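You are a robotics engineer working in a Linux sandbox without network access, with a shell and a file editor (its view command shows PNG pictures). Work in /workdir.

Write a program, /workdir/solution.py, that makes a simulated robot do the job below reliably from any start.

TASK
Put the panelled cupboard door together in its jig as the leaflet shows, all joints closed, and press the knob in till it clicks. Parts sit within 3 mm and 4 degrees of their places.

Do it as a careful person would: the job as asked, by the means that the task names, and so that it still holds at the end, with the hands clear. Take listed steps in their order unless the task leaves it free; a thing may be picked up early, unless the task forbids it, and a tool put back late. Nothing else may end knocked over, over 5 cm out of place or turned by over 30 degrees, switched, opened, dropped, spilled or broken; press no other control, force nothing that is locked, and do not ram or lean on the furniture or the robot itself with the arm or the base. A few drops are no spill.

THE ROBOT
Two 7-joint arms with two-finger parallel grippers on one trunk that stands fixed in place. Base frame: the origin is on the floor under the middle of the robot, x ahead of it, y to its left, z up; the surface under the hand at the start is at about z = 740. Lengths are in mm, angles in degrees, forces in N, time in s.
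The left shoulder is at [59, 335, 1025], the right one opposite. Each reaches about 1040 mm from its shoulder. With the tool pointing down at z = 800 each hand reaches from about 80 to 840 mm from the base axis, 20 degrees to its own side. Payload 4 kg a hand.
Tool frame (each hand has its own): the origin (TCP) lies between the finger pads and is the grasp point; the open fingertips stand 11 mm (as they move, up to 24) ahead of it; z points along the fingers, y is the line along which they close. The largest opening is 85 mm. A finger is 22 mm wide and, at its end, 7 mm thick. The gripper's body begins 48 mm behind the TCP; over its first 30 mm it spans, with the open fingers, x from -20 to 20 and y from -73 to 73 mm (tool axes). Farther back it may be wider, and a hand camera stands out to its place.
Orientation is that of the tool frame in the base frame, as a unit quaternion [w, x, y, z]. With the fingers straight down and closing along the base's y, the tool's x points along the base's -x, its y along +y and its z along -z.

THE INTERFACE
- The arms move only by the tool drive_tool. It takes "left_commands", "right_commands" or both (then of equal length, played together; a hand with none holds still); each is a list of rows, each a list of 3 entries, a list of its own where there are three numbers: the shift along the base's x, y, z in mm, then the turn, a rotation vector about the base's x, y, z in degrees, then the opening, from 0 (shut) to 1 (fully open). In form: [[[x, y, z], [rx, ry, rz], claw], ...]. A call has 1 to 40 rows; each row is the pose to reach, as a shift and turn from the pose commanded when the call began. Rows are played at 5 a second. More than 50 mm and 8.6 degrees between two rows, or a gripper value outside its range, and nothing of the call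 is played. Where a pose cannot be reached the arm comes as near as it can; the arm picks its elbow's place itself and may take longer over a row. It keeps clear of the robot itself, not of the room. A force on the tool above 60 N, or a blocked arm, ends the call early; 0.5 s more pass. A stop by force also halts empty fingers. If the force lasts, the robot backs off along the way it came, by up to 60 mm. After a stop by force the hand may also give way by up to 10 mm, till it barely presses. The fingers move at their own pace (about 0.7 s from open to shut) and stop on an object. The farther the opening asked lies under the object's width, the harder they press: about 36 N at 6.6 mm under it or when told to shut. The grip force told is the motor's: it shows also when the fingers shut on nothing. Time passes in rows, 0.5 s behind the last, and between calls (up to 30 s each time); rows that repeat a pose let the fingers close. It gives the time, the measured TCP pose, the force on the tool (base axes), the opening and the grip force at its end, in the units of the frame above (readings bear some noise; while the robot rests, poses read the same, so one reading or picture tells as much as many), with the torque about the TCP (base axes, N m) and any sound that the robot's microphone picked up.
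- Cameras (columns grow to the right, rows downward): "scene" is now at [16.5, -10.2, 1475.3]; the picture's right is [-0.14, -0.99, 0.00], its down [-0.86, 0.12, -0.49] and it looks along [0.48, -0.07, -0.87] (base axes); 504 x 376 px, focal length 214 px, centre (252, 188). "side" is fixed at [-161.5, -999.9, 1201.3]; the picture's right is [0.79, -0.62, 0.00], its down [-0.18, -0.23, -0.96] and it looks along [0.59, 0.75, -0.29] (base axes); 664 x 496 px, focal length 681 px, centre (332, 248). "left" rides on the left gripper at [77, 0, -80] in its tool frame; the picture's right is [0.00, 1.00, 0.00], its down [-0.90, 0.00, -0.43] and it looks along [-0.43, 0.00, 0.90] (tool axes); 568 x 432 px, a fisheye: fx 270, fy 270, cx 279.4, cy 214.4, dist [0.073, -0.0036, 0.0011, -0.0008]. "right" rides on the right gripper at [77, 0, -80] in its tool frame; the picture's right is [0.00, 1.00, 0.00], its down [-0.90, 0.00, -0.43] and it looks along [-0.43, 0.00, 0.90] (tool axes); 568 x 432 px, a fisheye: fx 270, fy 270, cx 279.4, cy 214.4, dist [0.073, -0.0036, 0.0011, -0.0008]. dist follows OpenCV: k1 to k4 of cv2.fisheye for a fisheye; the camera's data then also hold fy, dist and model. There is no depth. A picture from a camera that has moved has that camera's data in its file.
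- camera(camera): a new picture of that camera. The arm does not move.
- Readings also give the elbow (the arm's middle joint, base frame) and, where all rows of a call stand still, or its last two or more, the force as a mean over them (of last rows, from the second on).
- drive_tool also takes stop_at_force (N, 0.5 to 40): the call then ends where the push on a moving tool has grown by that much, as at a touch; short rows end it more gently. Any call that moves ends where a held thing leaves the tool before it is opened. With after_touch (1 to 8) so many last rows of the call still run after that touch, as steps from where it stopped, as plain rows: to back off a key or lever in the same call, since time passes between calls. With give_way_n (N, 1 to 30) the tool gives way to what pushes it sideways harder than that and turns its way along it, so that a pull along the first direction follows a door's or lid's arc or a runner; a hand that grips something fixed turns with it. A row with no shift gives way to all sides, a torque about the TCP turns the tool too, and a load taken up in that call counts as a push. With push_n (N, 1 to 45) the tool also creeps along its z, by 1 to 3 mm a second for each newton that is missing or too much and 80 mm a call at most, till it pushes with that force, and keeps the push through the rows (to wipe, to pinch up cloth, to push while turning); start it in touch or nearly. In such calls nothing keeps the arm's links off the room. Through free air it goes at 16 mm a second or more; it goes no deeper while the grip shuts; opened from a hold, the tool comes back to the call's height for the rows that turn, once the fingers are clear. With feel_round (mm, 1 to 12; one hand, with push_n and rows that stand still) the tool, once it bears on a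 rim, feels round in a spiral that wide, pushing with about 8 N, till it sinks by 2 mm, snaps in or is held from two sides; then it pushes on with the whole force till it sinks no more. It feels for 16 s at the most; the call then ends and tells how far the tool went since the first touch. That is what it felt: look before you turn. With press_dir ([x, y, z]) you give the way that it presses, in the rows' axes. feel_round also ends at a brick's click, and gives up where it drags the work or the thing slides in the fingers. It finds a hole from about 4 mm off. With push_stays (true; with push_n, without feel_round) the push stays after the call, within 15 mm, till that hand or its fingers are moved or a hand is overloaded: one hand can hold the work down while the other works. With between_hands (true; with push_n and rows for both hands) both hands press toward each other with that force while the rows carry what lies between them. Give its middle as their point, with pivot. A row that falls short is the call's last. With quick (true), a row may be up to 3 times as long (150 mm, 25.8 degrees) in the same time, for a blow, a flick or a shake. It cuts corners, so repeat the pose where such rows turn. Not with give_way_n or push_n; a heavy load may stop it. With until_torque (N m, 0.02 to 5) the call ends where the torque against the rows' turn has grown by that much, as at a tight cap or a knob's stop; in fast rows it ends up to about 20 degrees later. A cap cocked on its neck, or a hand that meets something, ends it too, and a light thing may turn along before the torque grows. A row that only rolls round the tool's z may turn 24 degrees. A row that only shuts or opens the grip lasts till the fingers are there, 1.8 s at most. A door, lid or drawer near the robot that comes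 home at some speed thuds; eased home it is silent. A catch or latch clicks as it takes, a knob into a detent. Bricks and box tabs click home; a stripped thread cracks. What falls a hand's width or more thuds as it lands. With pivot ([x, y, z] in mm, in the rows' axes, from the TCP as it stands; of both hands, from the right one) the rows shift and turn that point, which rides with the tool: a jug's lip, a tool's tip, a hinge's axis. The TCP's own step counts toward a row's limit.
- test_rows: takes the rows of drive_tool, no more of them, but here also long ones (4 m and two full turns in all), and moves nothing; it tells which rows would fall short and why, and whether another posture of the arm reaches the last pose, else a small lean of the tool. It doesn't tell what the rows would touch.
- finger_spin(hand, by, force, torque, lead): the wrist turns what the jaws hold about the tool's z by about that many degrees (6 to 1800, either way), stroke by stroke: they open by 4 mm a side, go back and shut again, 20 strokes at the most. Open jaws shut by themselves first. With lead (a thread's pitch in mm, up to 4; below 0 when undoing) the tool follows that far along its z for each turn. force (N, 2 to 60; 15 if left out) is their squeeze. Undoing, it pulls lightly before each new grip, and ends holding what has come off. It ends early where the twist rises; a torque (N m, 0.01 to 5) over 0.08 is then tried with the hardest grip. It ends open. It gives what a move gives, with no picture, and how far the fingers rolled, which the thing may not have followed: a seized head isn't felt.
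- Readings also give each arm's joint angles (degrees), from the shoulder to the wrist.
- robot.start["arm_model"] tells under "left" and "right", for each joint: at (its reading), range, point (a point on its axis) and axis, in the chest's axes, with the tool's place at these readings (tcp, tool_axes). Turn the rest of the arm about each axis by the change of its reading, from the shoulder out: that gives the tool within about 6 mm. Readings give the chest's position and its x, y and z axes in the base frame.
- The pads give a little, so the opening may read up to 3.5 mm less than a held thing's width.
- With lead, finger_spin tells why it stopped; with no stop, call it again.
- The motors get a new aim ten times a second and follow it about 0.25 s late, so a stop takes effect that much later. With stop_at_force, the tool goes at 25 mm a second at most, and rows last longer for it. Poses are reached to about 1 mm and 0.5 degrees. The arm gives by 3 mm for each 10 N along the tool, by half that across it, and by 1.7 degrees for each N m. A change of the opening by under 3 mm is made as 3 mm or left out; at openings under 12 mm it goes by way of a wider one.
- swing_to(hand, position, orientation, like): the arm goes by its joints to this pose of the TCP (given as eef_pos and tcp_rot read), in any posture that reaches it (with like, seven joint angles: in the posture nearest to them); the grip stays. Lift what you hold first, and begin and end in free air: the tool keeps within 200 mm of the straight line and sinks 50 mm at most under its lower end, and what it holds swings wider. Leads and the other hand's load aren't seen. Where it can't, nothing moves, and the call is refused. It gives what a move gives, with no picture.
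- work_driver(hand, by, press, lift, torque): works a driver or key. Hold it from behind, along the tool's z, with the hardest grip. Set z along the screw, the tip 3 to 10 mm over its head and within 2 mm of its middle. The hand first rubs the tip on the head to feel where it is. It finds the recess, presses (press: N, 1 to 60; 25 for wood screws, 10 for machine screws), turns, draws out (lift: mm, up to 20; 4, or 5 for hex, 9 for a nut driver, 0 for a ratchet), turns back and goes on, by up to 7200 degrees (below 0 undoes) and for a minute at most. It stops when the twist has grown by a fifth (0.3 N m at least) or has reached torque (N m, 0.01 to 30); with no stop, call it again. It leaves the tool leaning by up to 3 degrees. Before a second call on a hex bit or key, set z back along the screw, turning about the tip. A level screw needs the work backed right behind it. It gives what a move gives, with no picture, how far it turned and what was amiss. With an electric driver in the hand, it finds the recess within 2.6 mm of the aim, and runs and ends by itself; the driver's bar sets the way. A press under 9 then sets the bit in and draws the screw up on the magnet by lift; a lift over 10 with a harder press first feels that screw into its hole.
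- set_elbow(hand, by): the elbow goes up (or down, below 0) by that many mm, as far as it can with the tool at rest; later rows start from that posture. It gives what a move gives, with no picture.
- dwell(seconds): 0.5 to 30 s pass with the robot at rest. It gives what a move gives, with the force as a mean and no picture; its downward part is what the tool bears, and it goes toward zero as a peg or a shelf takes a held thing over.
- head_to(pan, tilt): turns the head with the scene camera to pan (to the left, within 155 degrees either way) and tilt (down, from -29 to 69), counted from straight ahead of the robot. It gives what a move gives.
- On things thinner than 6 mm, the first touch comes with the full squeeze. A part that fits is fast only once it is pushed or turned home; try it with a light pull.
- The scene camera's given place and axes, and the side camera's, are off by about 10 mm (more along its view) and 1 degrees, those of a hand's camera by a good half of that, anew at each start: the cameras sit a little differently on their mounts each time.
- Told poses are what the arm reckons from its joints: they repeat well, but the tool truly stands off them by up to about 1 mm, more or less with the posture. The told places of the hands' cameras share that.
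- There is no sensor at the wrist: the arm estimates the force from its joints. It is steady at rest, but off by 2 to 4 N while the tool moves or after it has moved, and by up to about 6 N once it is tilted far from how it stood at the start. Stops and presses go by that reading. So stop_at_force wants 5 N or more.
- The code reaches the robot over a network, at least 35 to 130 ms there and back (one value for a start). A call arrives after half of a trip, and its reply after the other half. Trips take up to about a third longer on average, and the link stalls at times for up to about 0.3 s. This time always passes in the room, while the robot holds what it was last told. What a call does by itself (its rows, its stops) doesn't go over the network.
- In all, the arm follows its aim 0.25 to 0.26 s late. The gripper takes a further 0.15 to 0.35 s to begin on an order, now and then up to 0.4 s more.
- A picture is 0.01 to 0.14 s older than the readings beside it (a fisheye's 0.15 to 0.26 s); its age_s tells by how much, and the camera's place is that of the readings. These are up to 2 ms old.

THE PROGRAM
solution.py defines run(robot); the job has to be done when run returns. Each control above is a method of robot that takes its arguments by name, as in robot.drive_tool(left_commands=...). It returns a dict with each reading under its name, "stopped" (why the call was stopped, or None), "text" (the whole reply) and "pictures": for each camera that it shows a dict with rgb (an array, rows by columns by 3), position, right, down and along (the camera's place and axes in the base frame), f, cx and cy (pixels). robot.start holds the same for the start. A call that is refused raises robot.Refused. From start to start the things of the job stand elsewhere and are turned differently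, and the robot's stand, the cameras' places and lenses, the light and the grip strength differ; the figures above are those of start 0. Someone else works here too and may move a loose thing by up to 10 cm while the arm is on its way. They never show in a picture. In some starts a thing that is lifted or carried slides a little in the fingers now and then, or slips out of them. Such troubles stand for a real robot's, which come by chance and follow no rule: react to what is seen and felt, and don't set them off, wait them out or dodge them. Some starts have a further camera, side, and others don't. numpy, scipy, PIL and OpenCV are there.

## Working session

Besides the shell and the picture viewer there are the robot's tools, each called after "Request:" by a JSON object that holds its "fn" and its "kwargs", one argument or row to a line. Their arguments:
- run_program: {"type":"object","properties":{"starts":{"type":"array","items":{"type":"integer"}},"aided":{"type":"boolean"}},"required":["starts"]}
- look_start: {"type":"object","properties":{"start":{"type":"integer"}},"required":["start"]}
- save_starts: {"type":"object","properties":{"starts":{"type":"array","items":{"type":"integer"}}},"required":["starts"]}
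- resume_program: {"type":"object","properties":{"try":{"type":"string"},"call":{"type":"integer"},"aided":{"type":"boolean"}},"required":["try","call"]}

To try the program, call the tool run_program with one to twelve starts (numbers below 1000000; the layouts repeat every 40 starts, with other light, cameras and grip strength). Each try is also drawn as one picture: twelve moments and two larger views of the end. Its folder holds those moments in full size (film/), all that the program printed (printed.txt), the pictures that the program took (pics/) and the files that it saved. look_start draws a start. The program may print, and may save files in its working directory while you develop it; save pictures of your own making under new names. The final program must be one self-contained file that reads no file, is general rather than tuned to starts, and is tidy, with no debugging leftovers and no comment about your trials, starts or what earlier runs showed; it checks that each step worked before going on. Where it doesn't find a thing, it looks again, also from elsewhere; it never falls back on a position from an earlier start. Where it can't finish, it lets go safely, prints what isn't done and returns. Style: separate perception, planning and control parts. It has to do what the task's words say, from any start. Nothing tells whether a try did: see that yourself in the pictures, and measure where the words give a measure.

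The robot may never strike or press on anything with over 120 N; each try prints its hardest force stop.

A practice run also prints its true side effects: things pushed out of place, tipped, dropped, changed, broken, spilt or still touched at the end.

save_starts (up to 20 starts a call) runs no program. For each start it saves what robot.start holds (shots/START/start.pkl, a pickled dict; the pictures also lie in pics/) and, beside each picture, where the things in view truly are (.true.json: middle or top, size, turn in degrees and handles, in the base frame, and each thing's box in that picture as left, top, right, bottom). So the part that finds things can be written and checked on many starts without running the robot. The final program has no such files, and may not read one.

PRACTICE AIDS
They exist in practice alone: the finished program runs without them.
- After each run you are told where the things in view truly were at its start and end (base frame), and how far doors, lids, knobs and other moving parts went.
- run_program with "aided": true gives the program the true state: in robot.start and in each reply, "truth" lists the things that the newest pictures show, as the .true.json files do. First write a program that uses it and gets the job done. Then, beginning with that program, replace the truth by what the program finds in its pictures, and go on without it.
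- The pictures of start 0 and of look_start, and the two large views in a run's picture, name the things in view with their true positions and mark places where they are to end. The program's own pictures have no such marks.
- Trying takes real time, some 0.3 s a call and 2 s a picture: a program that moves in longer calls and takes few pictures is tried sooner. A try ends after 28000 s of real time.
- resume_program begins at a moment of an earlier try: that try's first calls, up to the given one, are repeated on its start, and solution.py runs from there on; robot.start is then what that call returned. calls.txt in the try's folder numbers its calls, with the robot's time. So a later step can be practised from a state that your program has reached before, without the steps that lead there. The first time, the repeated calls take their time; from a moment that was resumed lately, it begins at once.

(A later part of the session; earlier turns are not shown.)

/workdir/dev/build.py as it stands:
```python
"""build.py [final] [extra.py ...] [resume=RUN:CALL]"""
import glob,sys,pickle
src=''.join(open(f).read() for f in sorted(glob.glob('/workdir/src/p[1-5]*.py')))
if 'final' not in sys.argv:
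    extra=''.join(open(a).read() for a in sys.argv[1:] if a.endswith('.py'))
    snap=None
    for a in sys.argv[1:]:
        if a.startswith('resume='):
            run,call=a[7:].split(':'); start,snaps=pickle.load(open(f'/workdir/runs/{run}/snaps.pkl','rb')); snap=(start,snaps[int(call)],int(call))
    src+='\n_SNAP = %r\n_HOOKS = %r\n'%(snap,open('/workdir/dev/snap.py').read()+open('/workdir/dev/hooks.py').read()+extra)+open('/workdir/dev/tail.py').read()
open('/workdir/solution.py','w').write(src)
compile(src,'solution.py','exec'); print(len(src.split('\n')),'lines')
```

```bash
cd /workdir; python dev/build.py; cat src/p5_job.py | head -340
```

```text
2960 lines


# =============================================================================
# The job
# =============================================================================

FAMILIES = ("stile", "rail", "panel", "knob")


class Scout:
    """Looks round with the hand cameras and keeps the scene true to the bench."""

    HEIGHTS = {"stile": 60, "rail": 60, "panel": 130}  # how high a fallen part may stand

    def __init__(self, rig, scene, pilot):
        self.rig, self.scene, self.pilot = rig, scene, pilot
        self.lost, self.searched, self.fixtures, self.recent = [], [], [], []
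        self.up_to_date = False

    def tour(self, poses_of):
        views = []
        for hand in sorted(self.rig.hands.values(), key=lambda hand: -distance(hand.T, home(hand.side))[0]):
            if hand.free:
                self.pilot.park(hand.other)
                hand.open(FULL_GAP)
                views += [hand.look() for T in poses_of(hand.side) if self.pilot.try_travel(hand, T)]
        return views

    def get_bearings(self):
        """Find the jig, calibrate the cameras on it, then find the furniture."""
        scene, lenses = self.scene, [hand.lens for hand in self.rig.hands.values()]
        scene.unseen = [obstacle("unseen", shift(Z * BENCH), (200, 1200), span(900), (0, 150))]
        views = []
        for move in (0 * X, 70 * X, -70 * X):
            views += self.tour(lambda side: [shift(move) @ T for T in survey_poses(side)])
            for lens in lenses:
                balance(lens, [view for view in views if view.lens is lens])
            jig = find_jig(views)
            if jig:
                scene.unseen = [obstacle("unseen", jig.T, (-400, 400), span(900), (0, 50)),
                                obstacle("unseen", jig.T, (-60, 400), (-400, -180), (0, 135))]
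                close = self.tour(lambda side: calibration_poses(side, jig))
                if calibrate(close + nearest_views(views, jig, [], 4), jig, lenses) > 0.7:
                    scene.jig, self.recent = jig, views + close
                    return find_furniture(self.recent, scene)
        raise Trouble("the jig was not found")

    def lacking(self, family):
        """How many parts of a family are neither in the door nor known on the bench."""
        known = self.scene.loose + list(self.scene.door.values())
        return sum(slot.kind.endswith(family) for slot in SLOTS.values()) - sum(b.kind.endswith(family) for b in known)

    def lose(self, part):
        if part in self.scene.loose:
            self.scene.loose.remove(part)
            self.lost.insert(0, part)
        self.keep_high()

    def keep_high(self):
        """While a part is lacking, the hands keep as high over the whole bench as it may stand."""
        heights = [height for family, height in self.HEIGHTS.items() if self.lacking(family)]
        self.scene.unseen = [obstacle("unseen", self.scene.jig.T, (-BRINK, 400), span(900), (0, max(heights)))] if heights else []

    def take_stock(self):
        """Find every loose part, with more and more views while any is lacking."""
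        scene = self.scene
        views, self.recent, self.searched = self.recent or self.tour(survey_poses), [], []
        for part in [part for part in scene.loose if not self.still_there(views, part)]:
            self.lose(part)
        self.find_parts(views)
        self.find_in_slots()
        self.find_strays(views)
        for x, y, azimuth in ((130, -290, -50), (120, 0, 0), (60, 330, 30), (-170, -300, -30), (-150, 0, 0), (-150, 380, 30)):
            if any(self.lacking(family) for family in FAMILIES):
                for turned_by in (-45, 45):
                    views += self.pilot.view_of(apply(scene.jig.T, (x, y, 10)), bearing(azimuth + turned_by, 62), 270)
                self.find_parts(views)
        self.find_strays(views)
        self.lost = [part for part in self.lost if self.lacking(part.family)]
        self.fixtures = self.fixtures or scene.clutter
        tallest = max([body.shape.boxes[0, 1, 2] for body in scene.unseen] + [0])
        scene.unseen = [obstacle("unseen", body.T, *np.transpose(body.shape.boxes[0])[:2], (0, tallest))
                        for body in self.newcomers() if tallest]
        self.identify(views)
        self.up_to_date = True

    def still_there(self, views, part):
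        twin, others = part.at(part.T), self.scene.things(part)
        locate(views, twin, others, looseness(part), reach=0)
        return presence(views, twin, others) > PRESENT[part.family] and distance(twin.T, part.T)[0] < 4

    def find_parts(self, views):
        scene = self.scene
        for place in racked_panels(scene.rack)[::-1] if scene.rack else []:
            if self.lacking("panel") and all(np.linalg.norm(body.position - place.position) > 45 for body in scene.loose):
                panel = find_racked(views, place, scene.things())
                scene.loose += [panel] if panel else []
        tall = [body for body in scene.things() if body.kind == "panel" or body in scene.door.values()]
        level = Slice(views, BENCH + 16, tall)
        wood = level.oak * unexplained(scene, 3)
        for family in ("stile", "rail"):
            if self.lacking(family):
                scene.loose += find_bars(views, wood, family, self.lacking(family), scene.things())
        scene.clutter = find_clutter(level, scene)
        self.keep_high()
        for place in knob_places(level, unexplained(scene, 3))[:3]:
            if self.lacking("knob") and self.unsearched("blot", place, 20):
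                close = [view for azimuth in (-50, 50) for view in self.pilot.view_of(place, bearing(azimuth, 58), 165)]
                knob = likeliest(close or views, knob_guesses(place), scene.things())
                scene.loose += [knob] if knob else []
        scene.clutter = find_clutter(level, scene)

    def find_in_slots(self):
        """A part that was lost right before its slot may have stayed in it."""
        scene = self.scene
        for part, slot in itertools.product(self.lost, SLOTS.values()):
            goal = scene.jig.T @ slot.T
            move = goal[:3, 3] - part.position
            guess = part.at(shift(slot.way * (move @ slot.way)) @ part.T)
            if part.kind == slot.kind and slot.name not in scene.door and self.lacking(part.family) and engaged(guess, slot, scene.jig):
                near = [view for azimuth in (-55, 55) for view in self.pilot.view_of(guess.position, bearing(azimuth, 30), 230)]
                locate(near, guess, scene.things(), np.r_[1 + 3 * np.abs(slot.way), 1, 1, 1])
                scene.loose += [guess] * (presence(near, guess, scene.things()) > PRESENT[part.family])

    def newcomers(self):
        """The clutter that was not there at first; before that is known, all of it."""
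        return [body for body in self.scene.clutter if all(outside(body.position + Z, old) > 0 for old in self.fixtures)]

    def unsearched(self, what, place, apart):
        """Tells, once only, that this place has not been searched for this."""
        new = all(what != other or np.linalg.norm((place - there)[:2]) > apart for other, there in self.searched)
        self.searched += [(what, place)] * new
        return new

    def find_strays(self, views):
        """Look closely for lacking parts where they were last known, and wherever something new lies."""
        scene = self.scene
        for family in FAMILIES:
            for body in [part for part in self.lost if part.family == family] + self.newcomers()[:4]:
                place = np.r_[body.position[:2], BENCH + 25]
                if self.lacking(family) and self.unsearched(family, place, 50):
                    for azimuth, elevation in ((0, 45), (-75, 42), (-150, 70), (150, 70), (75, 42)):
                        views += self.pilot.view_of(place, bearing(azimuth, elevation), 170 + SHAPES[family].radius / 2)
                    part = find_stray(views, family, place, scene.things(), self.fixtures)
                    if part:
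                        scene.loose.append(part)
                        scene.clutter = find_clutter(Slice(views, BENCH + 16, scene.things()), scene)
                        self.keep_high()

    def identify(self, views):
        """Look at the edges of unknown stiles and rails till their grooves tell what they are."""
        scene = self.scene
        bars = [body for body in scene.loose if body.kind in ("stile", "rail")]
        signs = {bar: {side: groove_sign(views, bar, side, scene.things()) for side in (1, -1)} for bar in bars}
        edges = sorted(itertools.product(bars, (1, -1)), key=lambda edge: self.awkwardness(*edge))
        for bar, side in edges + edges:
            self.name_bars(views, signs)
            normal = side * bar.T[:3, 1]
            if bar.kind in ("stile", "rail") and not signs[bar][side] and normal[2] > -0.5:
                points = edge_face(bar, side, (-5, 0, 5))[::3].reshape(-1, 3) + 0.5 * normal
                near = self.pilot.view_of(points, normal + 0.7 * Z, 185, cone=48)
                if near:
                    self.check_place(bar, near)
                    views = near + views
                    locate(views, bar, scene.things(), looseness(bar), reach=0)
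                    signs[bar][side] = groove_sign(views, bar, side, scene.things())
        self.name_bars(views, signs)

    @staticmethod
    def awkwardness(bar, side):
        normal = side * bar.T[:3, 1]
        return np.linalg.norm((bar.position + 200 * normal - (350, 0, 0))[:2]) - 400 * normal[2]

    def name_bars(self, views, signs):
        """Give each bar whose edges are known well enough its kind, with its y toward its groove."""
        scene = self.scene
        for bar, sign in list(signs.items()) * 2:
            if bar.kind == "rail" and (sum(sign.values()) == 2 or not self.lacking("end rail")):
                kind = "middle rail"
            elif bar.kind == "rail" and sign[1] != sign[-1] and (-1 in sign.values() or not self.lacking("middle rail")):
                kind = "end rail"
            elif bar.kind == "stile" and sign[1] != sign[-1]:
                kind = "plain stile"
            else:
                continue
            T = bar.T @ turn(Z, 180 * (sign[1] < sign[-1]))
            if bar.kind == "stile":
                ways = [(hole_sign(views, bar.at(T @ way), scene.things(bar)), T @ way) for way in HALF_TURNS[::2]]
                seen, drilled = max(ways, key=lambda way: way[0])
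                if self.lacking("drilled stile") and (seen > 0 or not self.lacking("plain stile")):
                    kind, T = "drilled stile", drilled
                elif not self.lacking("plain stile"):
                    continue
            bar.kind, bar.shape, bar.T = kind, SHAPES[kind], T

    def check_place(self, part, views):
        """See that a loose part lies where it is thought to, and mend its pose."""
        before, racked = part.T, looseness(part) is RACKED
        match = locate(views, part, self.scene.things(), looseness(part), reach=0 if racked else 16)
        found = match > (0.25 if racked else SURE) and distance(before, part.T)[0] < 8
        if racked or not found:
            part.T = before
        if not found:
            raise Astray(part, f"the {part.kind} is not where it should be")

    def measure_load(self, hand, views, roughly=True):
        """Fit the held part, and the door with it, to the views; the part may have slid between the pads."""
        part, things = hand.load, self.scene.things()
        spread = np.array((4, 0.6, 4, 0.4, 3, 0.4) if roughly else (0.7, 0.5, 0.7, 0.3, 0.5, 0.3))
        sliding = np.array((1, 0.1, 1, 0.1, 1, 0.1))
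        if part.kind == "knob":
            spread, sliding = spread + (0, 0, 0, 2, 5 if roughly else 2, 2), 1.0
        free, others = Free(part, spread, hand.T), door_play(self.scene)
        if roughly:
            refit(views, free, others, things, sliding)
        else:
            fit(views, [free] + others, things)
        if free.match < 0.35:
            part.T = hand.T @ hand.held
            raise Trouble(f"the {part.kind} cannot be made out in the hand")
        hand.held = inv(hand.T) @ part.T

    def looks_home(self, views, part, slot):
        """Whether the views show the part at its seat."""
        others = door_play(self.scene)
        part.T = goal = self.scene.jig.T @ slot.T
        spread = np.array((0.6, 0.6, 0.6, 0.3, 0.4, 0.4))
        free = Free(part, spread + 3 * np.r_[np.abs(slot.way), 0, 0, 0])
        refit(views, free, others, self.scene.things())
        shortfall = np.abs((apply(part.T, part.shape.skin) - apply(goal, part.shape.skin)) @ slot.way).max()
        part.T = goal
        return free.match > (0.6 if part.kind.endswith(("stile", "rail")) else 0.42) and shortfall < 1.8


class Porter:
    """Takes parts up, passes them from hand to hand and lays them down."""

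    def __init__(self, rig, scene, pilot, scout):
        self.rig, self.scene, self.pilot, self.scout = rig, scene, pilot, scout

    def reach_for(self, part, ways):
        """Bring a hand over the part for the first of these (pick, tool pose to carry it to) that it gets to."""
        earlier = len(part.setbacks)
        for (pick, later), setbacks in [(way, setbacks_at(part, way[0].side, way[0].tool(part))) for way in ways]:
            hand, tool = self.rig.hands[pick.side], pick.tool(part)
            if setbacks_at(part, hand.side, tool) == setbacks and len(part.setbacks) < earlier + 4:
                part.setbacks.append((hand.side, tool))
                above = shift(pick.lift(part)) @ tool
                hand.open(pick.opening)
                if self.pilot.reach(hand, within_reach(hand.side, shift(30 * Z) @ above), [above, tool], later):
                    return pick
        raise Trouble(f"no hand gets to the {part.kind}")

    def take(self, part, ways):
        """Grip a part in one of these ways and lift it; gives the pick."""
        pick = self.reach_for(part, ways)
        hand = self.rig.hands[pick.side]
        self.scout.check_place(part, [hand.look()])
        tool, lift = pick.tool(part), pick.lift(part)
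        hand.go(shift(lift) @ tool)
        if not hand.ease_to(tool):
            hand.go(shift(lift) @ tool)
            raise Trouble(f"the fingers met something at the {part.kind}")
        if not hand.shut(pick.grip.width):
            hand.open(pick.opening)
            hand.go(shift(lift) @ tool)
            raise Trouble(f"the fingers did not shut on the {part.kind}")
        part.T, part.setbacks = part.T @ pick.stance, []
        hand.carry(part, pick.grip)
        hand.go_by(lift)
        return pick

    def lay_down(self, hand, goal):
        part, tool = hand.load, hand.tool_for(goal)
        self.pilot.travel(hand, shift(30 * Z) @ tool, [tool])
        for _ in range(2):
            if not hand.feel(shift(-Z) @ tool, 6) or distance(hand.T, tool)[0] < 6:
                break
        hand.let_go()
        part.T = goal
        self.scout.check_place(part, [hand.look()])

    def shove(self, part):
        """Push a part that cannot be gripped to where it has more room; tells whether there was a way."""
        ways = shoves(part, self.scene)
        if ways:
            hand, tool, way = self.pilot.approach(ways, 1.0, lambda T: shift(RETREAT * Z) @ T)
            part.setbacks.append((hand.side, tool))
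            self.scout.check_place(part, [hand.look()])
            if hand.ease_to(tool, 8):
                hand.ease_to(shift(way * (SHOVE + 3)) @ tool, 7)
                hand.go_by(-3 * way)
            hand.go(shift(RETREAT * Z) @ hand.aim)
            self.scout.up_to_date = False
        return bool(ways)

    def free_hands(self):
        """Lay down whatever the hands hold, and open them."""
        for hand in self.rig.hands.values():
            if hand.load:
                holding = [Pick(hand.side, Grip(inv(hand.held), hand.grip.width, 0), np.eye(4), 0, 0)]
                for _, _, goal in shifts_for(hand.load, holding, self.scene, lambda moved: 0.0)[:3]:
                    with suppress(Trouble):
                        self.lay_down(hand, goal)
                    if not hand.load:
                        break
            if hand.load:
                hand.feel(shift(Z * (BENCH - hand.T[2, 3])) @ hand.aim, 8)
                hand.let_go()
            if not hand.free:
                hand.open(hand.gap + 20)

    def hand_over(self, giver, plan):
        taker, part = giver.other, plan.part
        self.pilot.travel(giver, giver.tool_for(plan.meeting))
        self.scout.measure_load(giver, [giver.look()])
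        taker.open(plan.grip.width + 22)
        tool = part.T @ plan.grip.T
        self.pilot.travel(taker, tool @ shift(-Z * RETREAT), [tool])
        self.scout.measure_load(giver, [giver.look(), taker.look()])
        tool = part.T @ plan.grip.T
        taker.go(tool @ shift(-Z * 40))
        if not taker.ease_to(tool) or not taker.shut(plan.grip.width):
            taker.open(plan.grip.width + 22)
            taker.go(tool @ shift(-Z * RETREAT))
            raise Trouble(f"the {part.kind} could not be passed over")
        taker.carry(part, plan.grip)
        giver.open(giver.grip.width + 22)
        giver.back_off()
        return taker


class Fitter:
    """Puts the part that a hand holds into its slot."""

    NUDGES = ((0, 0), (0, 0), (1, 0), (-1, 0), (0, 1), (0, -1), (0, 0))

    def __init__(self, hand, plan, scene, pilot, scout):
        self.hand, self.helper, self.slot, self.plan = hand, hand.other, plan.slot, plan
        self.scene, self.pilot, self.scout = scene, pilot, scout
```

```bash
cd /workdir; sed -n 341,670p src/p5_job.py
```

```text
    def aim(self, short, nudge=(0, 0)):
        """The tool pose that holds the part so far short of its seat, and a little to one side."""
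        goal = seat(self.slot, self.scene.jig, self.scene.door) @ self.plan.symmetry
        aside = np.insert(np.array(nudge, float), np.abs(self.slot.way).argmax(), 0)
        return self.hand.tool_for(shift(aside - self.slot.way * short) @ goal)

    def short_of_seat(self):
        return (self.aim(0)[:3, 3] - self.hand.T[:3, 3]) @ self.slot.way

    def joint(self):
        """Points about the place where the part enters its joint; of a stile, about the end nearer the other hand."""
        slot = self.slot
        points = apply(shift(-slot.way * slot.travel) @ self.scene.jig.T @ slot.T, SHAPES[slot.kind].skin)
        front = points[points @ slot.way > (points @ slot.way).max() - 1]
        if slot.kind.endswith("stile"):
            front = front[self.helper.side * (front[:, 1] - self.scene.jig.position[1]) > 60] + 14 * Z
        return front[::len(front) // 12 + 1] - 2 * slot.way - 11 * X * (slot.kind != "knob")

    def watch_from(self, azimuth, elevation, away=165, cone=35):
        """A view of the joint by the other hand, which keeps out of this one's way."""
        ahead = [self.hand.gripper(T) for T in (self.aim(0), self.aim(0) @ shift(-Z * RETREAT))]
        return self.pilot.view_of(self.joint(), bearing(azimuth * self.helper.side, elevation), away, [self.helper], cone, ahead)

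    def watch(self):
        return self.watch_from(28, 28, 185) if self.slot.kind.endswith("stile") else self.watch_from(55, 28)

    def bring(self):
        """Hold the part a little before its joint, and see how it lies in the fingers."""
        hand, travel = self.hand, self.slot.travel
        further = [self.aim(travel), self.aim(0)]
        if not self.pilot.reach(hand, within_reach(hand.side, self.aim(travel + 24)), further):
            self.pilot.travel(hand, self.aim(travel + HOVER + 6), further)
        self.scout.measure_load(hand, [hand.look()] + self.watch())

    def line_up(self, roughly=False):
        """Correct the part's place just before its joint by what both cameras show; gives their last views."""
        for _ in range(3):
            self.hand.go(self.aim(self.slot.travel + HOVER))
            views = [self.hand.look(), self.helper.look()]
            self.scout.measure_load(self.hand, views, roughly)
            length, angle = distance(self.hand.T, self.aim(self.slot.travel + HOVER))
            if length < 1.8 and angle < 0.9:
                break
            roughly = False
        return views

    def slide_in(self, nudge):
        """Lower the part by feel; tells whether it has gone home."""
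        self.hand.go(self.aim(self.slot.travel + 3, nudge), within=0.5)
        self.hand.feel(self.aim(-6, nudge), 8)
        if self.short_of_seat() < self.slot.travel - 8:
            self.hand.feel(self.aim(-9, nudge), 18)
        return self.short_of_seat() < 2.0

    def insert(self):
        """Put the part in; where it lands on a rim, draw it back, look again and try a little to the side."""
        for number, nudge in enumerate(self.NUDGES):
            self.line_up(roughly=number > 0)
            if self.slide_in(nudge):
                return
            self.hand.go_by(self.slot.way * (self.short_of_seat() - self.slot.travel - HOVER))
        raise Trouble(f"the {self.slot.name} does not go in")

    def fit_part(self):
        """Bring the part, put it in and let go."""
        self.bring()
        self.insert()
        self.hand.let_go()


class KnobFitter(Fitter):
    """Puts the knob's pin into its hole and presses it home, while the other hand holds the stile against it."""

    NUDGES = [(0, 0)] + [1.4 * turn(Z, angle)[:2, 0] for angle in (0, 180, 60, 240, 120, 300)]
    SPAN = THICKNESS + 16

    def watch(self):
        return self.watch_from(75, 12)

    def brace(self):
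        """Take hold of the top stile beside the hole; gives the helper's pose there."""
        helper, stile = self.helper, self.scene.door["top stile"]
        ways = braces(stile, helper.side, self.aim(-2), Boxes(self.scene.obstacles(stile)))
        for _ in range(3):
            _, tool = self.pilot.approach(ways, self.SPAN, lambda T: T @ shift(-Z * RETREAT))
            if helper.ease_to(tool) and helper.shut(THICKNESS):
                return tool
            self.unbrace(tool)
            ways = [way for way in ways if distance(way[2], tool)[0] > 25]
        raise Trouble("the top stile cannot be held")

    def unbrace(self, tool):
        self.helper.open(self.SPAN)
        self.helper.go(tool @ shift(-Z * RETREAT))

    def probe(self, nudge):
        """Push the pin on lightly, step by step; tells whether it has found the hole, and else draws it back."""
        hand, helper, way, travel = self.hand, self.helper, self.slot.way, self.slot.travel
        hand.go(self.aim(travel + 3, nudge), within=0.3)
        self.pilot.rig.rest()
        stand, force = helper.T, helper.force
        for depth in np.arange(2.0, 16, 2.0):
            stopped = hand.play([self.aim(travel - depth, nudge)] * 3)
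            if self.short_of_seat() + step_between(stand, helper.T)[0] @ way < travel - 6:
                return True
            if stopped or (helper.force - force) @ way > 6.5:
                break
        hand.go(self.aim(travel + 3, nudge))
        return False

    def insert(self):
        for number in range(3):
            if number:
                self.bring()
            views = self.line_up()
            self.scout.measure_load(self.hand, views + self.watch_from(60, 68, 150, 25), roughly=False)
            tool = self.brace()
            found = any(self.probe(nudge) for nudge in self.NUDGES)
            if found:
                self.hand.press_till_click(self.slot.way, self.short_of_seat() + 6)
            self.unbrace(tool)
            if found:
                return
        raise Trouble("the knob does not go in")


class Closer:
    """Closes the joints: sees that a part is home in its slot, and presses it there where it is not."""

    def __init__(self, rig, scene, pilot, scout):
        self.rig, self.scene, self.pilot, self.scout = rig, scene, pilot, scout

    def close(self, part, slot, views):
        """Count the part to the door once it is home."""
        if slot.kind == "knob":
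            part.T = seat(slot, self.scene.jig, self.scene.door)
            if not self.rig.clicks or not (views and self.scout.looks_home(views, part, slot)):
                self.clamp()
        elif not (views and self.scout.looks_home(views, part, slot)):
            self.push(part, slot)
        self.scene.loose.remove(part)
        self.scene.door[slot.name] = part

    def inspect(self):
        """Look the finished door over from both sides; a top stile that has risen is pressed down again."""
        corners = [(apply(self.scene.jig.T, (-10, 110 * side, 160)), bearing(30 * side, 25)) for side in (LEFT, RIGHT)]
        views = [view for point, toward in corners for view in self.pilot.view_of(point, toward, 200)]
        stile = self.scene.door.pop("top stile")
        self.scene.loose.append(stile)
        self.close(stile, SLOTS["top stile"], views)

    def push(self, part, slot):
        """Press on the part with the fingertips, which also feel how high it stands."""
        scene, rise = self.scene, (slot.travel + 12) * Z
        part.T = scene.jig.T @ slot.T
        fixed, heights = Boxes(scene.obstacles(part)), []
        for point in press_points(slot, scene.jig):
            hand, tool = self.pilot.approach(pokes(point, scene.jig, rise[2], fixed), 1.0, lambda T: shift(rise) @ T)
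            for force in (10, 20):
                hand.feel(shift(-9 * Z) @ tool, force)
            heights.append(hand.T[2, 3] - tool[2, 3])
            hand.go(shift(rise) @ tool)
        if not -4 < min(heights[-2:]) <= max(heights[-2:]) < 2.5:
            raise Trouble(f"the {slot.name} does not sit in its place")

    def clamp(self):
        """Squeeze the knob home against the back of its stile, so that the door bears no load."""
        ways, gap = clamps(self.scene.door["top stile"], Boxes(self.scene.obstacles())), CLAMP_WIDTH + 18
        hand, tool = self.pilot.approach(ways, gap, lambda T: T @ shift(-Z * RETREAT))
        home = False
        if hand.ease_to(tool):
            for _ in range(3):
                clicks = self.rig.clicks
                spanned = hand.shut(CLAMP_WIDTH)
                home = spanned and (self.rig.clicks > clicks or hand.gap < CLAMP_WIDTH + 0.7)
                hand.open(gap)
                if home or not spanned:
                    break
        hand.go(tool @ shift(-Z * RETREAT))
        if not home:
            raise Trouble("the knob has not clicked home")


class Joiner:
    """Puts the door together, stage by stage."""

    ATTEMPTS = 7
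    EASY, HARD = 5.0, 12.0

    def __init__(self, robot):
        self.rig, self.scene = Rig(robot), Scene()
        self.pilot = Pilot(self.rig, self.scene)
        self.scout = Scout(self.rig, self.scene, self.pilot)
        self.porter = Porter(self.rig, self.scene, self.pilot, self.scout)
        self.closer = Closer(self.rig, self.scene, self.pilot, self.scout)
        self.shifted, self.shoved = [], []

    def work(self):
        self.scout.get_bearings()
        for stage in STAGES:
            failures = 0
            while self.open_slots(stage):
                try:
                    if not self.scout.up_to_date:
                        self.porter.free_hands()
                        self.scout.take_stock()
                    self.advance(stage)
                except Trouble as trouble:
                    failures += 0.5 if isinstance(trouble, Astray) else 1
                    if failures >= self.ATTEMPTS:
                        raise
                    print(f"Looking again, since {trouble}.")
                    self.scout.up_to_date = False
                    if isinstance(trouble, Astray):
                        self.scout.lose(trouble.part)
        self.closer.inspect()

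    def open_slots(self, names=tuple(SLOTS)):
        return [SLOTS[name] for name in names if name not in self.scene.door]

    def built_before(self, slot):
        """The parts, not yet there, that will stand in the jig when this slot's turn comes."""
        earlier = itertools.takewhile(lambda stage: slot.name not in stage, STAGES)
        return [Body(s.kind, self.scene.jig.T @ s.T) for stage in earlier for s in self.open_slots(stage)]

    def plans(self, part, slot, T=None, passing=False):
        """Plans for a part and a slot; with T, as they would be if the part lay there."""
        fixed = Boxes(self.scene.obstacles(part) + self.built_before(slot))
        return plans_for(part if T is None else part.at(T), slot, self.scene.jig.T @ slot.T, fixed, passing)

    def advance(self, stage):
        """Do the next thing that this stage needs: seat a part, or first lay one somewhere handier."""
        scene, slots = self.scene, self.open_slots(stage)
        pairs = [(part, slot) for slot in slots for part in scene.loose if part.kind == slot.kind]
        for part, slot in pairs:
            if engaged(part, slot, scene.jig):
                return self.closer.close(part, slot, [])
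        if stage is STAGES[1] and self.fetch_from_behind():
            return
        plans = {pair: self.plans(*pair) for pair in pairs}
        costs = {pair: min([plan.cost for plan in plans[pair]] + [self.HARD]) for pair in pairs}
        chosen = best_pairs(costs)
        for part, slot in chosen:
            if costs[part, slot] < self.EASY + 2 * self.shifted.count(part):
                return self.install(plans[part, slot])
            if part.kind != "panel" and self.lay_elsewhere(part, [slot], costs[part, slot] - 1.5):
                return
        for part, slot in chosen:
            options = self.plans(part, slot, passing=True)
            if options:
                return self.install(options)
        needed = [part for part in scene.loose if slots[0].kind.endswith(part.family)]
        neighbours = [other for other in scene.loose for part in needed
                      if other not in needed and clearance(part.T, part_boxes(part), Boxes([other]))[0] < 22]
        if not (any(self.lay_elsewhere(part, []) for part in needed + neighbours) or any(map(self.shove, needed))):
            raise Trouble(f"no {slots[0].kind} can be {'taken' if needed else 'found'}")

    def fetch_from_behind(self):
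        """Move a part that the growing door would shut in; tells whether one was moved."""
        for part in self.scene.loose:
            slots = [slot for slot in self.open_slots() if slot.kind.endswith(part.kind)]
            if part.kind != "panel" and part not in self.shifted and slots:
                door = self.built_before(SLOTS["right panel"] if part.kind.endswith("rail") else slots[0])
                options = picks(part, Boxes(self.scene.obstacles(part) + door))
                behind = part.kind == "knob" and part.position[0] > self.scene.jig.position[0] - 90
                if (behind or not options or options[0].cost > 3) and self.lay_elsewhere(part, slots):
                    return True
                if (behind or not options) and self.shove(part):
                    return True
        return False

    def shove(self, part):
        """Push a part aside, unless that has been tried often enough; tells whether it was pushed."""
        if self.shoved.count(part.family) >= 5:
            return False
        self.shoved.append(part.family)
        return self.porter.shove(part)

    def lay_elsewhere(self, part, slots, bound=np.inf):
        """Lay a part where one of the slots costs less than the bound; tells whether a way was found."""
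        def onward(T):
            fitting = [slot for slot in slots if slot.kind == part.kind]
            return min([plan.cost for slot in fitting for plan in self.plans(part, slot, T)[:1]] + [self.HARD])

        options = picks(part, Boxes(self.scene.obstacles(part))) if self.shifted.count(part) < 3 else []
        ways = shifts_for(part, options, self.scene, onward, bound) if options else []
        if not ways:
            return False
        self.shifted.append(part)
        pick = self.porter.take(part, [(pick, goal @ pick.grip.T) for _, pick, goal in ways])
        self.porter.lay_down(self.rig.hands[pick.side], next(goal for _, p, goal in ways if p is pick))
        self.scout.identify([])
        return True

    def install(self, plans):
        pick = self.porter.take(plans[0].part, [(plan.pick, plan.delivery(self.scene.jig)) for plan in plans])
        plan = next(plan for plan in plans if plan.pick is pick)
        hand = self.rig.hands[pick.side]
        if plan.meeting is not None:
            hand = self.porter.hand_over(hand, plan)
        fitter = KnobFitter if plan.slot.kind == "knob" else Fitter
        fitter(hand, plan, self.scene, self.pilot, self.scout).fit_part()
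        self.closer.close(plan.part, plan.slot, [hand.look(), hand.other.look()])

    def leave(self):
        try:
            self.porter.free_hands()
        finally:
            for hand in self.rig.hands.values():
                self.pilot.park(hand)


def run(robot):
    joiner = Joiner(robot)
    try:
        joiner.work()
    except Trouble as trouble:
        print(f"Giving up, since {trouble}.")
    try:
        joiner.leave()
    except Trouble as trouble:
        print(f"The hands could not be cleared, since {trouble}.")
    undone = [slot.name for slot in joiner.open_slots()]
    print("Not done: " + ", ".join(undone) + "." if undone else "The door is together and its knob is in.")
```

```bash
cd /workdir; cat src/p4_control.py
```

```text
# =============================================================================
# Control
# =============================================================================

class Refusal(Trouble):
    """The robot would not make a move."""


class Astray(Trouble):
    """A part is not where it was thought to be."""

    def __init__(self, part, message):
        super().__init__(message)
        self.part = part


class Slip(Astray):
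    """A part has left the fingers."""


class Rig:
    """The robot's two hands and their latest readings."""

    def __init__(self, robot):
        self.robot = robot
        self.hands = {side: Hand(self, side) for side in (LEFT, RIGHT)}
        self.at_rest, self.clicks = False, 0
        self.read(robot.start)
        chest = pose(np.transpose(robot.start["chest axes"]), robot.start["chest position"])
        for hand in self.hands.values():
            hand.chain, hand.aim = Chain(robot.start["arm_model"][hand.name], chest, hand.T), hand.T

    def read(self, reply):
        for hand in self.hands.values():
            hand.read(reply)

    def call(self, control, **arguments):
        try:
            reply = getattr(self.robot, control)(**arguments)
        except self.robot.Refused as refusal:
            raise Refusal(f"{control} was refused: {refusal}") from refusal
        if "left_eef_pos" in reply:
            self.read(reply)
            self.at_rest = control == "dwell"
            self.clicks += any(sound in str(reply.get("heard")) for sound in ("click", "snap"))
        return reply

    def rest(self):
        if not self.at_rest:
            self.call("dwell", seconds=0.5)
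        self.check_loads()

    def check_loads(self, stopped=None):
        """Raise Slip if a hand has lost its part; where a stop says so, the fingers first get the time to shut."""
        if "left the tool" in str(stopped):
            self.call("dwell", seconds=2.0)
        for hand in self.hands.values():
            if hand.load and hand.gap < 2:
                part, hand.load = hand.load, None
                raise Slip(part, f"the {part.kind} slipped out of the {hand.name} hand")


def limb(start, end, radius):
    return obstacle("hand", frame(X + 0.01 * Y, end - start, start), span(radius), span(radius),
                    (-radius / 2, np.linalg.norm(end - start) + radius / 2))


class Hand:
    """One arm with its gripper and camera, and the part that it holds.

    T is the tool's pose as read, aim the pose last asked of it, held the load's pose in the tool.
    """

    def __init__(self, rig, side):
        self.rig, self.side, self.name = rig, side, "left" if side == LEFT else "right"
        self.lens, self.claw = Lens(), 1.0
        self.chain = self.aim = self.load = self.grip = self.held = None

    @property
    def other(self):
        return self.rig.hands[-self.side]

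    @property
    def free(self):
        return self.claw > 0

    def read(self, reply):
        w, x, y, z = reply[self.name + "_tcp_rot"]
        self.T = pose(Rotation.from_quat([x, y, z, w]).as_matrix(), reply[self.name + "_eef_pos"])
        self.gap = min(reply[self.name + "_finger_gap"], FULL_GAP)
        self.force = np.array(reply[self.name + "_contact_force"], float)
        self.joints = np.array(reply[self.name + "_joint angles"], float)
        self.elbow = np.array(reply[self.name + "_elbow"], float)
        if self.load:
            self.load.T = self.T @ self.held

    def gripper(self, T, own_view=False):
        return Body("hand", T, hand_shape(round(self.gap), own_view))

    def bodies(self, own_view=False):
        return [self.gripper(self.T, own_view), limb(wrists(self.T), self.elbow, 46),
                limb(self.elbow, shoulder(self.side), 48)]

    def boxes(self):
        """The gripper and its load, in the tool's frame."""
        return Boxes([self.gripper(np.eye(4))] + ([self.load.at(self.held)] if self.load else []))

    def tool_for(self, T):
        """The tool pose that puts the held part at T."""
        return T @ inv(self.held)

    def look(self):
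        self.rig.rest()
        picture = self.rig.call("camera", camera=self.name)["pictures"][self.name]
        return View(picture, self.lens, self.bodies(own_view=True) + self.other.bodies())

    # ---- Moves ----

    def rows(self, poses):
        steps = [step_between(self.aim, T) for T in poses]
        return {self.name + "_commands": [[move.tolist(), spin.tolist(), self.claw] for move, spin in steps]}

    def reaches(self, poses):
        return "fall short" not in self.rig.call("test_rows", **self.rows(poses))["text"]

    def move(self, goal, control, **arguments):
        """Call a control that takes this hand to a goal; tells why it stopped early, if it did."""
        stopped = self.rig.call(control, **arguments)["stopped"]
        if stopped and "stop_at_force" in arguments:
            way = step_between(self.aim, goal)[0]
            share = step_between(self.aim, self.T)[0] @ way / (way @ way + 1e-9)
            self.aim = between(self.aim, goal, [share])[0]
        else:
            self.aim = self.T if stopped or distance(self.T, goal)[0] > 15 else goal
        self.rig.check_loads(stopped)
        return stopped

    def play(self, poses, **options):
        return self.move(poses[-1], "drive_tool", **self.rows(poses), **options)

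    def check_arrival(self, stopped, goal, slack=8.0):
        length, angle = distance(self.T, goal)
        if stopped or length > slack or angle > slack / 2:
            raise Trouble(f"the {self.name} hand did not get through ({stopped or 'it fell short'})")

    def go(self, goal, within=2.5, slack=8.0):
        """Go straight through free air, and once take up what the arm then misses the goal by."""
        stopped = self.play(along_path([self.aim, goal], 25, 5))
        if not stopped and within < distance(self.T, goal)[0] < 12 and np.linalg.norm(self.force) < 12:
            self.aim = self.T
            stopped = self.play(along_path([self.aim, goal], 25, 5))
        self.check_arrival(stopped, goal, slack)

    def go_by(self, vector):
        self.go(shift(vector) @ self.aim)

    def back_off(self):
        self.go_by(-RETREAT * self.aim[:3, 2])

    def swing(self, goal, posture):
        """Go to a pose by the joints; tells whether the robot would."""
        x, y, z, w = Rotation.from_matrix(goal[:3, :3]).as_quat().tolist()
        try:
            stopped = self.move(goal, "swing_to", hand=self.name, position=goal[:3, 3].tolist(),
                                orientation=[w, x, y, z], like=posture.tolist())
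        except Refusal:
            return False
        self.check_arrival(stopped, goal)
        return True

    def feel(self, goal, force=8.0):
        """Go straight toward a pose till the push has grown by this force; tells whether it has."""
        rows = along_path([self.aim, goal], 4.0, 2.0)
        return any(self.play(piece, stop_at_force=force) for piece in np.array_split(rows, -(-len(rows) // 40)))

    def ease_to(self, goal, force=10.0):
        """Go to a pose by feel; tells whether the way was free.  The force is coarse, so one stop is not believed."""
        return any(not self.feel(goal, force) or distance(self.T, goal)[0] < 3 for _ in range(2))

    def press_till_click(self, way, room, most=26.0):
        """Push on step by step, while the other hand holds its place against it, till a click, this force or room."""
        holder, clicks = self.other, self.rig.clicks
        stand, start, force, aim = holder.T, self.T, self.force, holder.aim
        for _ in range(24):
            strayed, yielded = step_between(start, self.T)[0], step_between(stand, holder.T)[0]
            if self.rig.clicks > clicks or (force - self.force) @ way > most or (strayed - yielded) @ way > room:
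                break
            goal = shift(1.5 * way - 0.7 * (strayed - way * (strayed @ way))) @ self.aim
            if self.with_other(goal, shift(np.clip(-yielded, -3, 3)) @ holder.aim):
                break
        self.with_other(self.T, aim)

    def with_other(self, goal, others_goal):
        """Make a short step with both hands at once."""
        stopped = self.rig.call("drive_tool", **self.rows([goal] * 3), **self.other.rows([others_goal] * 3))["stopped"]
        self.aim, self.other.aim = (self.T, self.other.T) if stopped else (goal, others_goal)
        self.rig.check_loads(stopped)
        return stopped

    # ---- Fingers ----

    def open(self, gap):
        self.load = None
        if not (self.free and abs(gap - self.gap) < 3):
            self.claw = float(min(gap, FULL_GAP) / FULL_GAP)
            self.play([self.aim] * 4)

    def shut(self, width):
        """Shut the fingers; tells whether they stopped on something this wide."""
        self.claw = 0.0
        self.play([self.aim] * 5)
        return -4.0 < self.gap - width < 2.5

    def let_go(self):
        self.open(release_gap(self.grip))
        self.back_off()

    def carry(self, part, grip):
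        """From now on the part rides with this hand, centred and squared up by the pads."""
        held = inv(self.T) @ part.T @ grip.T
        squared = frame(np.cross(Y, held[:3, 2]), held[:3, 2] * (1, 0, 1), held[:3, 3] * (1, 0, 1))
        self.load, self.grip, self.held = part, grip, squared @ inv(grip.T)
        part.T = self.T @ self.held


class Pilot:
    """Takes the hands through free air, clear of the scene and of each other."""

    def __init__(self, rig, scene):
        self.rig, self.scene, self.random = rig, scene, np.random.default_rng(0)

    def try_travel(self, hand, goal, then=(), later=None, persist=False):
        """Go to the goal, if there is a clear way, in a posture that reaches the further poses and suits a later one."""
        carried, other, laden = hand.boxes(), hand.other.bodies(), hand.load is not None
        fixed = Boxes(self.scene.obstacles(hand.load) + other + TRUNK)
        if clearance(goal, carried, fixed)[0] < 1:
            return False
        if hand.other.free and clearance([goal, *then], carried, Boxes(other)).min() < 20:
            return False
        gate = way_out(hand.side, goal, carried, fixed)
        choices = best_postures(hand.side, [gate, goal, *then], hand.joints, laden, later)
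        airway = Airway(hand.chain, carried, fixed, laden, self.random)
        choices = [q for q in choices if airway.clear(q[None], lambda tools: -20)[0]][:4]
        out = way_out(hand.side, hand.aim, carried, fixed)
        if choices and out is not hand.aim and hand.reaches([out]):
            hand.go(out, slack=40)
        brinks = [self.scene.jig.position[0] - BRINK + 70, None] if laden else [None]
        attempts = [(posture, brink, 12) for brink in brinks for posture in choices]
        for posture, brink, rounds in attempts + [(posture, None, 150) for posture in choices[:2 * persist]]:
            stops = airway.find(hand.joints, posture, brink, rounds)
            if stops and self.fly(hand, airway, stops, gate) and (gate is goal and not then or hand.reaches([goal, *then])):
                if gate is not goal:
                    hand.go(goal)
                return True
        return False

    def fly(self, hand, airway, stops, goal, halvings=2):
        """Swing through the postures to the goal; a swing that is too wide, or refused with a load, is halved."""
        for a, b in zip(stops, stops[1:]):
            T = goal if b is stops[-1] else hand.chain.forward(b[None])[0][0]
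            if airway.too_wide(a, b):
                arrived = self.fly(hand, airway, [a, halfway(a, b), b], T, halvings)
            else:
                arrived = hand.swing(T, b) or airway.laden and halvings and self.fly(
                    hand, airway, [a, halfway(a, b), b], T, halvings - 1)
            if not arrived:
                return False
        return True

    def reach(self, hand, goal, then=(), later=None):
        """As try_travel; failing that, with the other hand out of the way, and an empty one by way of home."""
        if self.try_travel(hand, goal, then, later):
            return True
        if hand.other.free:
            self.park(hand.other)
        return (self.try_travel(hand, goal, then, later, persist=True)
                or not hand.load and self.park(hand) and self.try_travel(hand, goal, then, later))

    def travel(self, hand, goal, then=()):
        if not self.reach(hand, goal, then):
            raise Trouble(f"the {hand.name} hand finds no way to {goal[:3, 3].round()}")

    def approach(self, ways, gap, start_of):
        """Bring a free hand to the start of the first of these (cost, side, tool pose, ...) ways that it gets to."""
        tried = []
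        for _, side, tool, *rest in ways:
            if len(tried) < 5 and all(side != other or distance(tool, T)[1] > 22 for other, T in tried):
                tried.append((side, tool))
                hand = self.rig.hands[side]
                hand.open(gap)
                if self.reach(hand, start_of(tool), [tool]):
                    return hand, tool, *rest
        raise Trouble("no hand gets to its place")

    def park(self, hand):
        return distance(hand.T, home(hand.side))[0] < 20 or self.try_travel(hand, home(hand.side), persist=True)

    def view_of(self, points, toward, away, hands=None, cone=40, reserved=()):
        """A list with one view of the points from about this direction and distance; empty if none is had.

        Whichever free hand is best placed takes it; it stays clear of the reserved bodies.
        """
        posts = []
        for hand in [hand for hand in hands or self.rig.hands.values() if hand.free]:
            busy = [] if hand.other.free else hand.other.bodies()
            fixed = Boxes(self.scene.obstacles() + busy + list(reserved) + TRUNK)
            posts += [(cost, hand.side, T) for cost, T in viewpoints(
                hand.side, hand.T, points, toward, away, self.scene.things() + busy[:1], fixed, cone)]
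        for _, side, T in sorted(posts, key=lambda post: post[0])[:6]:
            hand = self.rig.hands[side]
            hand.open(FULL_GAP)
            if self.try_travel(hand, T) or hand.other.free and self.park(hand.other) and self.try_travel(hand, T):
                return [hand.look()]
        return []
```

```bash
cd /workdir; for r in 65 66; do grep -n -E "TROUBLE|DROP|STOPPED" runs/022_start$r/log.txt | cut -c1-200 | head -30; echo; done
```

```text
101:[230] TROUBLE the bottom stile does not go in (last fit 0.91 295)
146:[330] DROP drilled stile [ 829.31 -103.59  830.56] [ 0.    0.   47.03]
147:[332] TROUBLE the drilled stile slipped out of the right hand (last fit 0.93 118)
202:[461] DROP end rail [ 573.72 -380.7   796.03] [29.28 40.53 11.72]
203:[463] TROUBLE the end rail slipped out of the right hand (last fit 1.00 132)
254:[595]   STOPPED: stopped in row 2 (right hand): the arm was blocked; the commanded pose is now the measured one
255:[595] TROUBLE the right hand did not get through (stopped in row 2 (right hand): the arm was blocked; the commanded pose is now the measured one) (last fit 0.60 123)
257:[597]   STOPPED: stopped in row 4 (right hand): the arm was blocked; the commanded pose is now the measured one
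258:[597] TROUBLE the right hand did not get through (stopped in row 4 (right hand): the arm was blocked; the commanded pose is now the measured one) (last fit 0.60 123)
272:[641]   STOPPED: stopped in row 2 (right hand): the arm was blocked; the commanded pose is now the measured one
273:[641] TROUBLE the right hand did not get through (stopped in row 2 (right hand): the arm was blocked; the commanded pose is now the measured one) (last fit 0.38 146)
275:[643]   STOPPED: stopped in row 4 (right hand): the arm was blocked; the commanded pose is now the measured one
276:[643] TROUBLE the right hand did not get through (stopped in row 4 (right hand): the arm was blocked; the commanded pose is now the measured one) (last fit 0.38 146)
290:[681]   STOPPED: stopped in row 2 (right hand): the arm was blocked; the commanded pose is now the measured one
291:[681] TROUBLE the right hand did not get through (stopped in row 2 (right hand): the arm was blocked; the commanded pose is now the measured one) (last fit 0.36 143)
293:[683]   STOPPED: stopped in row 4 (right hand): the arm was blocked; the commanded pose is now the measured one
294:[683] TROUBLE the right hand did not get through (stopped in row 4 (right hand): the arm was blocked; the commanded pose is now the measured one) (last fit 0.36 143)
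305:[720] TROUBLE the panel is not where it should be (last fit 0.50 128)
322:[756]   STOPPED: stopped in row 2 (right hand): the arm was blocked; the commanded pose is now the measured one
323:[756] TROUBLE the right hand did not get through (stopped in row 2 (right hand): the arm was blocked; the commanded pose is now the measured one) (last fit 0.61 123)
325:[758]   STOPPED: stopped in row 4 (right hand): the arm was blocked; the commanded pose is now the measured one
326:[758] TROUBLE the right hand did not get through (stopped in row 4 (right hand): the arm was blocked; the commanded pose is now the measured one) (last fit 0.61 123)
340:[797]   STOPPED: stopped in row 2 (right hand): the arm was blocked; the commanded pose is now the measured one
341:[797] TROUBLE the right hand did not get through (stopped in row 2 (right hand): the arm was blocked; the commanded pose is now the measured one) (last fit 0.37 148)
343:[799]   STOPPED: stopped in row 4 (right hand): the arm was blocked; the commanded pose is now the measured one
344:[799] TROUBLE the right hand did not get through (stopped in row 4 (right hand): the arm was blocked; the commanded pose is now the measured one) (last fit 0.37 148)
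358:[838]   STOPPED: stopped in row 2 (right hand): the arm was blocked; the commanded pose is now the measured one
359:[838] TROUBLE the right hand did not get through (stopped in row 2 (right hand): the arm was blocked; the commanded pose is now the measured one) (last fit 0.37 149)
361:[840]   STOPPED: stopped in row 4 (right hand): the arm was blocked; the commanded pose is now the measured one
362:[840] TROUBLE the right hand did not get through (stopped in row 4 (right hand): the arm was blocked; the commanded pose is now the measured one) (last fit 0.37 149)

132:[334]   STOPPED: stopped in row 2 (right hand): the arm was blocked; the commanded pose is now the measured one
133:[334] TROUBLE the right hand did not get through (stopped in row 2 (right hand): the arm was blocked; the commanded pose is now the measured one) (last fit 0.55 126)
135:[336]   STOPPED: stopped in row 4 (right hand): the arm was blocked; the commanded pose is now the measured one
136:[336] TROUBLE the right hand did not get through (stopped in row 4 (right hand): the arm was blocked; the commanded pose is now the measured one) (last fit 0.55 126)
151:[381] DROP panel [ 779.51 -364.03  866.64] [-93.24  58.37  51.61]
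152:[383] TROUBLE the panel slipped out of the right hand (last fit 0.45 143)
202:[506] TROUBLE no panel can be taken (last fit 0.44 434)
210:[533] TROUBLE no panel can be taken (last fit 0.61 420)
218:[558] TROUBLE no panel can be taken (last fit 0.52 376)
226:[583] TROUBLE no panel can be taken (last fit 0.49 388)
234:[608] TROUBLE no panel can be taken (last fit 0.46 381)
241:[633] TROUBLE no panel can be taken (last fit 0.53 367)
```

```bash
cd /workdir; sed -n 244,260p runs/022_start65/log.txt | cut -c1-260; echo; sed -n 124,152p runs/022_start66/log.txt | cut -c1-260; cat /tmp/t2.py; python /tmp/t2.py 022_start65 "[590,591,592,593,594,595,596,597]" | cut -c1-600
```

```text
[577]   feel right (18,) False went [0.1 0.1 0. ] left [-0.1  -0.02 -8.63] F [-3.9 -3.  12.2]
[577]   short -0.37
[582]   looks_home True [ 0.26 -0.29  0.49  0.03 -0.39 -0.15] 0.58 98
[582] CLOSED left panel
[582]   snap 582
[582] INSTALL right panel 2.2
[582] TAKE panel [ 783.12 -363.69  808.48] -1 cost 1.8 toolz [ 0.06 -0.41 -0.91] w 14 open 30 
[591]   place [0. 0. 0.] [0. 0. 0.] match 0.60 123
[593]   feel right (10.0,) False went [  3.4   0.5 -49.7] left [ 0.6   0.09 -0.29] F [ 2.  -0.9  1.3]
[594]   shut right 14.0 14.0 [ 4.9 -0.6  0.6]
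[595]   STOPPED: stopped in row 2 (right hand): the arm was blocked; the commanded pose is now the measured one
[595] TROUBLE the right hand did not get through (stopped in row 2 (right hand): the arm was blocked; the commanded pose is now the measured one) (last fit 0.60 123)
[595] LAY panel [ 714.32 -365.45  808.5 ] [-0.  1. -0.]
[597]   STOPPED: stopped in row 4 (right hand): the arm was blocked; the commanded pose is now the measured one
[597] TROUBLE the right hand did not get through (stopped in row 4 (right hand): the arm was blocked; the commanded pose is now the measured one) (last fit 0.60 123)
[598]   feel right (8,) True went [ 0.5  0.4 -0.3] left [  -0.5   -0.4 -113.7] F [ 1.6 -0.3  0.1]
[600]   snap 600

[321]   looks_home True [-0.14 -0.11  0.83  0.05 -0.48 -0.04] 0.60 92
[321] CLOSED left panel
[321]   snap 321
[321] INSTALL right panel 2.1
[321] TAKE panel [ 782.56 -364.23  808.49] -1 cost 1.7 toolz [ 0.07 -0.41 -0.91] w 14 open 30 
[330]   place [0. 0. 0.] [0. 0. 0.] match 0.55 126
[332]   feel right (10.0,) False went [  3.5   0.4 -50.6] left [ 0.28 -0.13  0.08] F [-0.3  0.   1. ]
[333]   shut right 14.0 14.0 [2.5 0.  1.2]
[334]   STOPPED: stopped in row 2 (right hand): the arm was blocked; the commanded pose is now the measured one
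[334] TROUBLE the right hand did not get through (stopped in row 2 (right hand): the arm was blocked; the commanded pose is now the measured one) (last fit 0.55 126)
[334] LAY panel [ 713.07 -365.1   808.5 ] [-0.  1. -0.]
[336]   STOPPED: stopped in row 4 (right hand): the arm was blocked; the commanded pose is now the measured one
[336] TROUBLE the right hand did not get through (stopped in row 4 (right hand): the arm was blocked; the commanded pose is now the measured one) (last fit 0.55 126)
[337]   feel right (8,) True went [0.6 0.1 0. ] left [  -0.6   -0.1 -113.1] F [ 2.  -0.3  0.3]
[339]   snap 339
[371]     presence panel [ 779. -363.  812.] 0.92
[371]   stock panel [ 780.07 -364.13  811.91] [-0. -1. -0.] [-0.04 -0.    1.  ]
[371]   stock drilled stile [653.27 151.82 750.  ] [ 1.    0.02 -0.  ] [-0.02  1.    0.  ]
[371]   stock knob [479.06 -40.24 753.79] [ 0.51  0.82 -0.25] [-0.85  0.53  0.04]
[371]   clutter [([675.0, -545.0], [176.0, 86.0, 24.0]), ([546.0, 30.0], [21.0, 23.0, 24.0]), ([975.0, -208.0], [37.0, 4.0, 24.0]), ([964.0, -268.0], [21.0, 11.0, 24.0])]
[371]   snap 371
[371] INSTALL right panel 1.4
[371] TAKE panel [ 780.07 -364.13  811.91] -1 cost 1.0 toolz [ 0.04 -0.4  -0.91] w 14 open 30 
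[376]   place [0. 0. 0.] [-0.  0. -0.] match 0.45 143
[378]   feel right (10.0,) False went [  2.3  -0.5 -49.1] left [ 0.01  0.67 -0.42] F [ 0.6 -1.   1.2]
[379]   shut right 14.0 14.0 [ 2.1 -0.3  0.1]
[381]   taken option 0 gap 14.0 [  6.  72. -20.  13.  43.  97.  82.]
[381] DROP panel [ 779.51 -364.03  866.64] [-93.24  58.37  51.61]
[383] TROUBLE the panel slipped out of the right hand (last fit 0.45 143)
import pickle,sys,numpy as np
np.set_printoptions(precision=1,suppress=True,linewidth=200)
run=sys.argv[1]; start,tape=pickle.load(open(f'/workdir/runs/{run}/tape.pkl','rb'))
for n in eval(sys.argv[2]):
    nm,k,r=tape[n-1]
    if isinstance(r,tuple): print(n,nm,r); continue
    h=[h for h in('left','right') if h+'_commands' in k or k.get('hand')==h or k.get('camera')==h]
    if not h: print(n,nm); continue
    h=h[0]
    if nm=='camera': print(n,nm,h); continue
    if nm=='test_rows': print(n,nm,r['text'][:100]); continue
    s=f"{np.array(k['position'])} like {np.array(k['like']).round()}" if nm=='swing_to' else f"{len(k[h+'_commands'])}x {np.array(k[h+'_commands'][-1][0])}" if nm=='drive_tool' else ''
    print(n,nm[:5],h[0],s,'->',np.array(r[h+'_eef_pos']),'q',np.array(r[h+'_joint angles']).round(),'F',np.array(r[h+'_contact_force']).round(),'gap',r[h+'_finger_gap'],(r.get('stopped') or '')[:60],r.get('heard') or '')
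590 dwell
591 camera right
592 drive r 2x [  0.   0. -30.] -> [ 772.1 -354.3  899.1] q [  5.  68. -20.  25.  43.  91.  76.] F [1. 0. 1.] gap 30.1  
593 drive r 13x [  3.4  -0.  -49.9] -> [ 775.5 -353.8  849.4] q [  4.  70. -19.  29.  43.  85.  73.] F [ 2. -1.  1.] gap 30.1  
594 drive r 5x [0. 0. 0.] -> [ 777.2 -353.8  850.1] q [  4.  70. -19.  29.  43.  85.  73.] F [ 5. -1.  1.] gap 14.0  
595 drive r 2x [-3.4  0.  49.9] -> [ 776.2 -354.   851.1] q [  4.  70. -19.  28.  42.  85.  74.] F [ 8. -2. -3.] gap 14.0 stopped in row 2 (right hand): the arm was blocked; the comm 
596 test_rows every row is in reach
597 drive r 4x [ 0.  0. 80.] -> [ 778.1 -354.1  854. ] q [  6.  74. -17.  19.  40.  91.  78.] F [ 7. -2. -3.] gap 14.3 stopped in row 4 (right hand): the arm was blocked; the comm 
```

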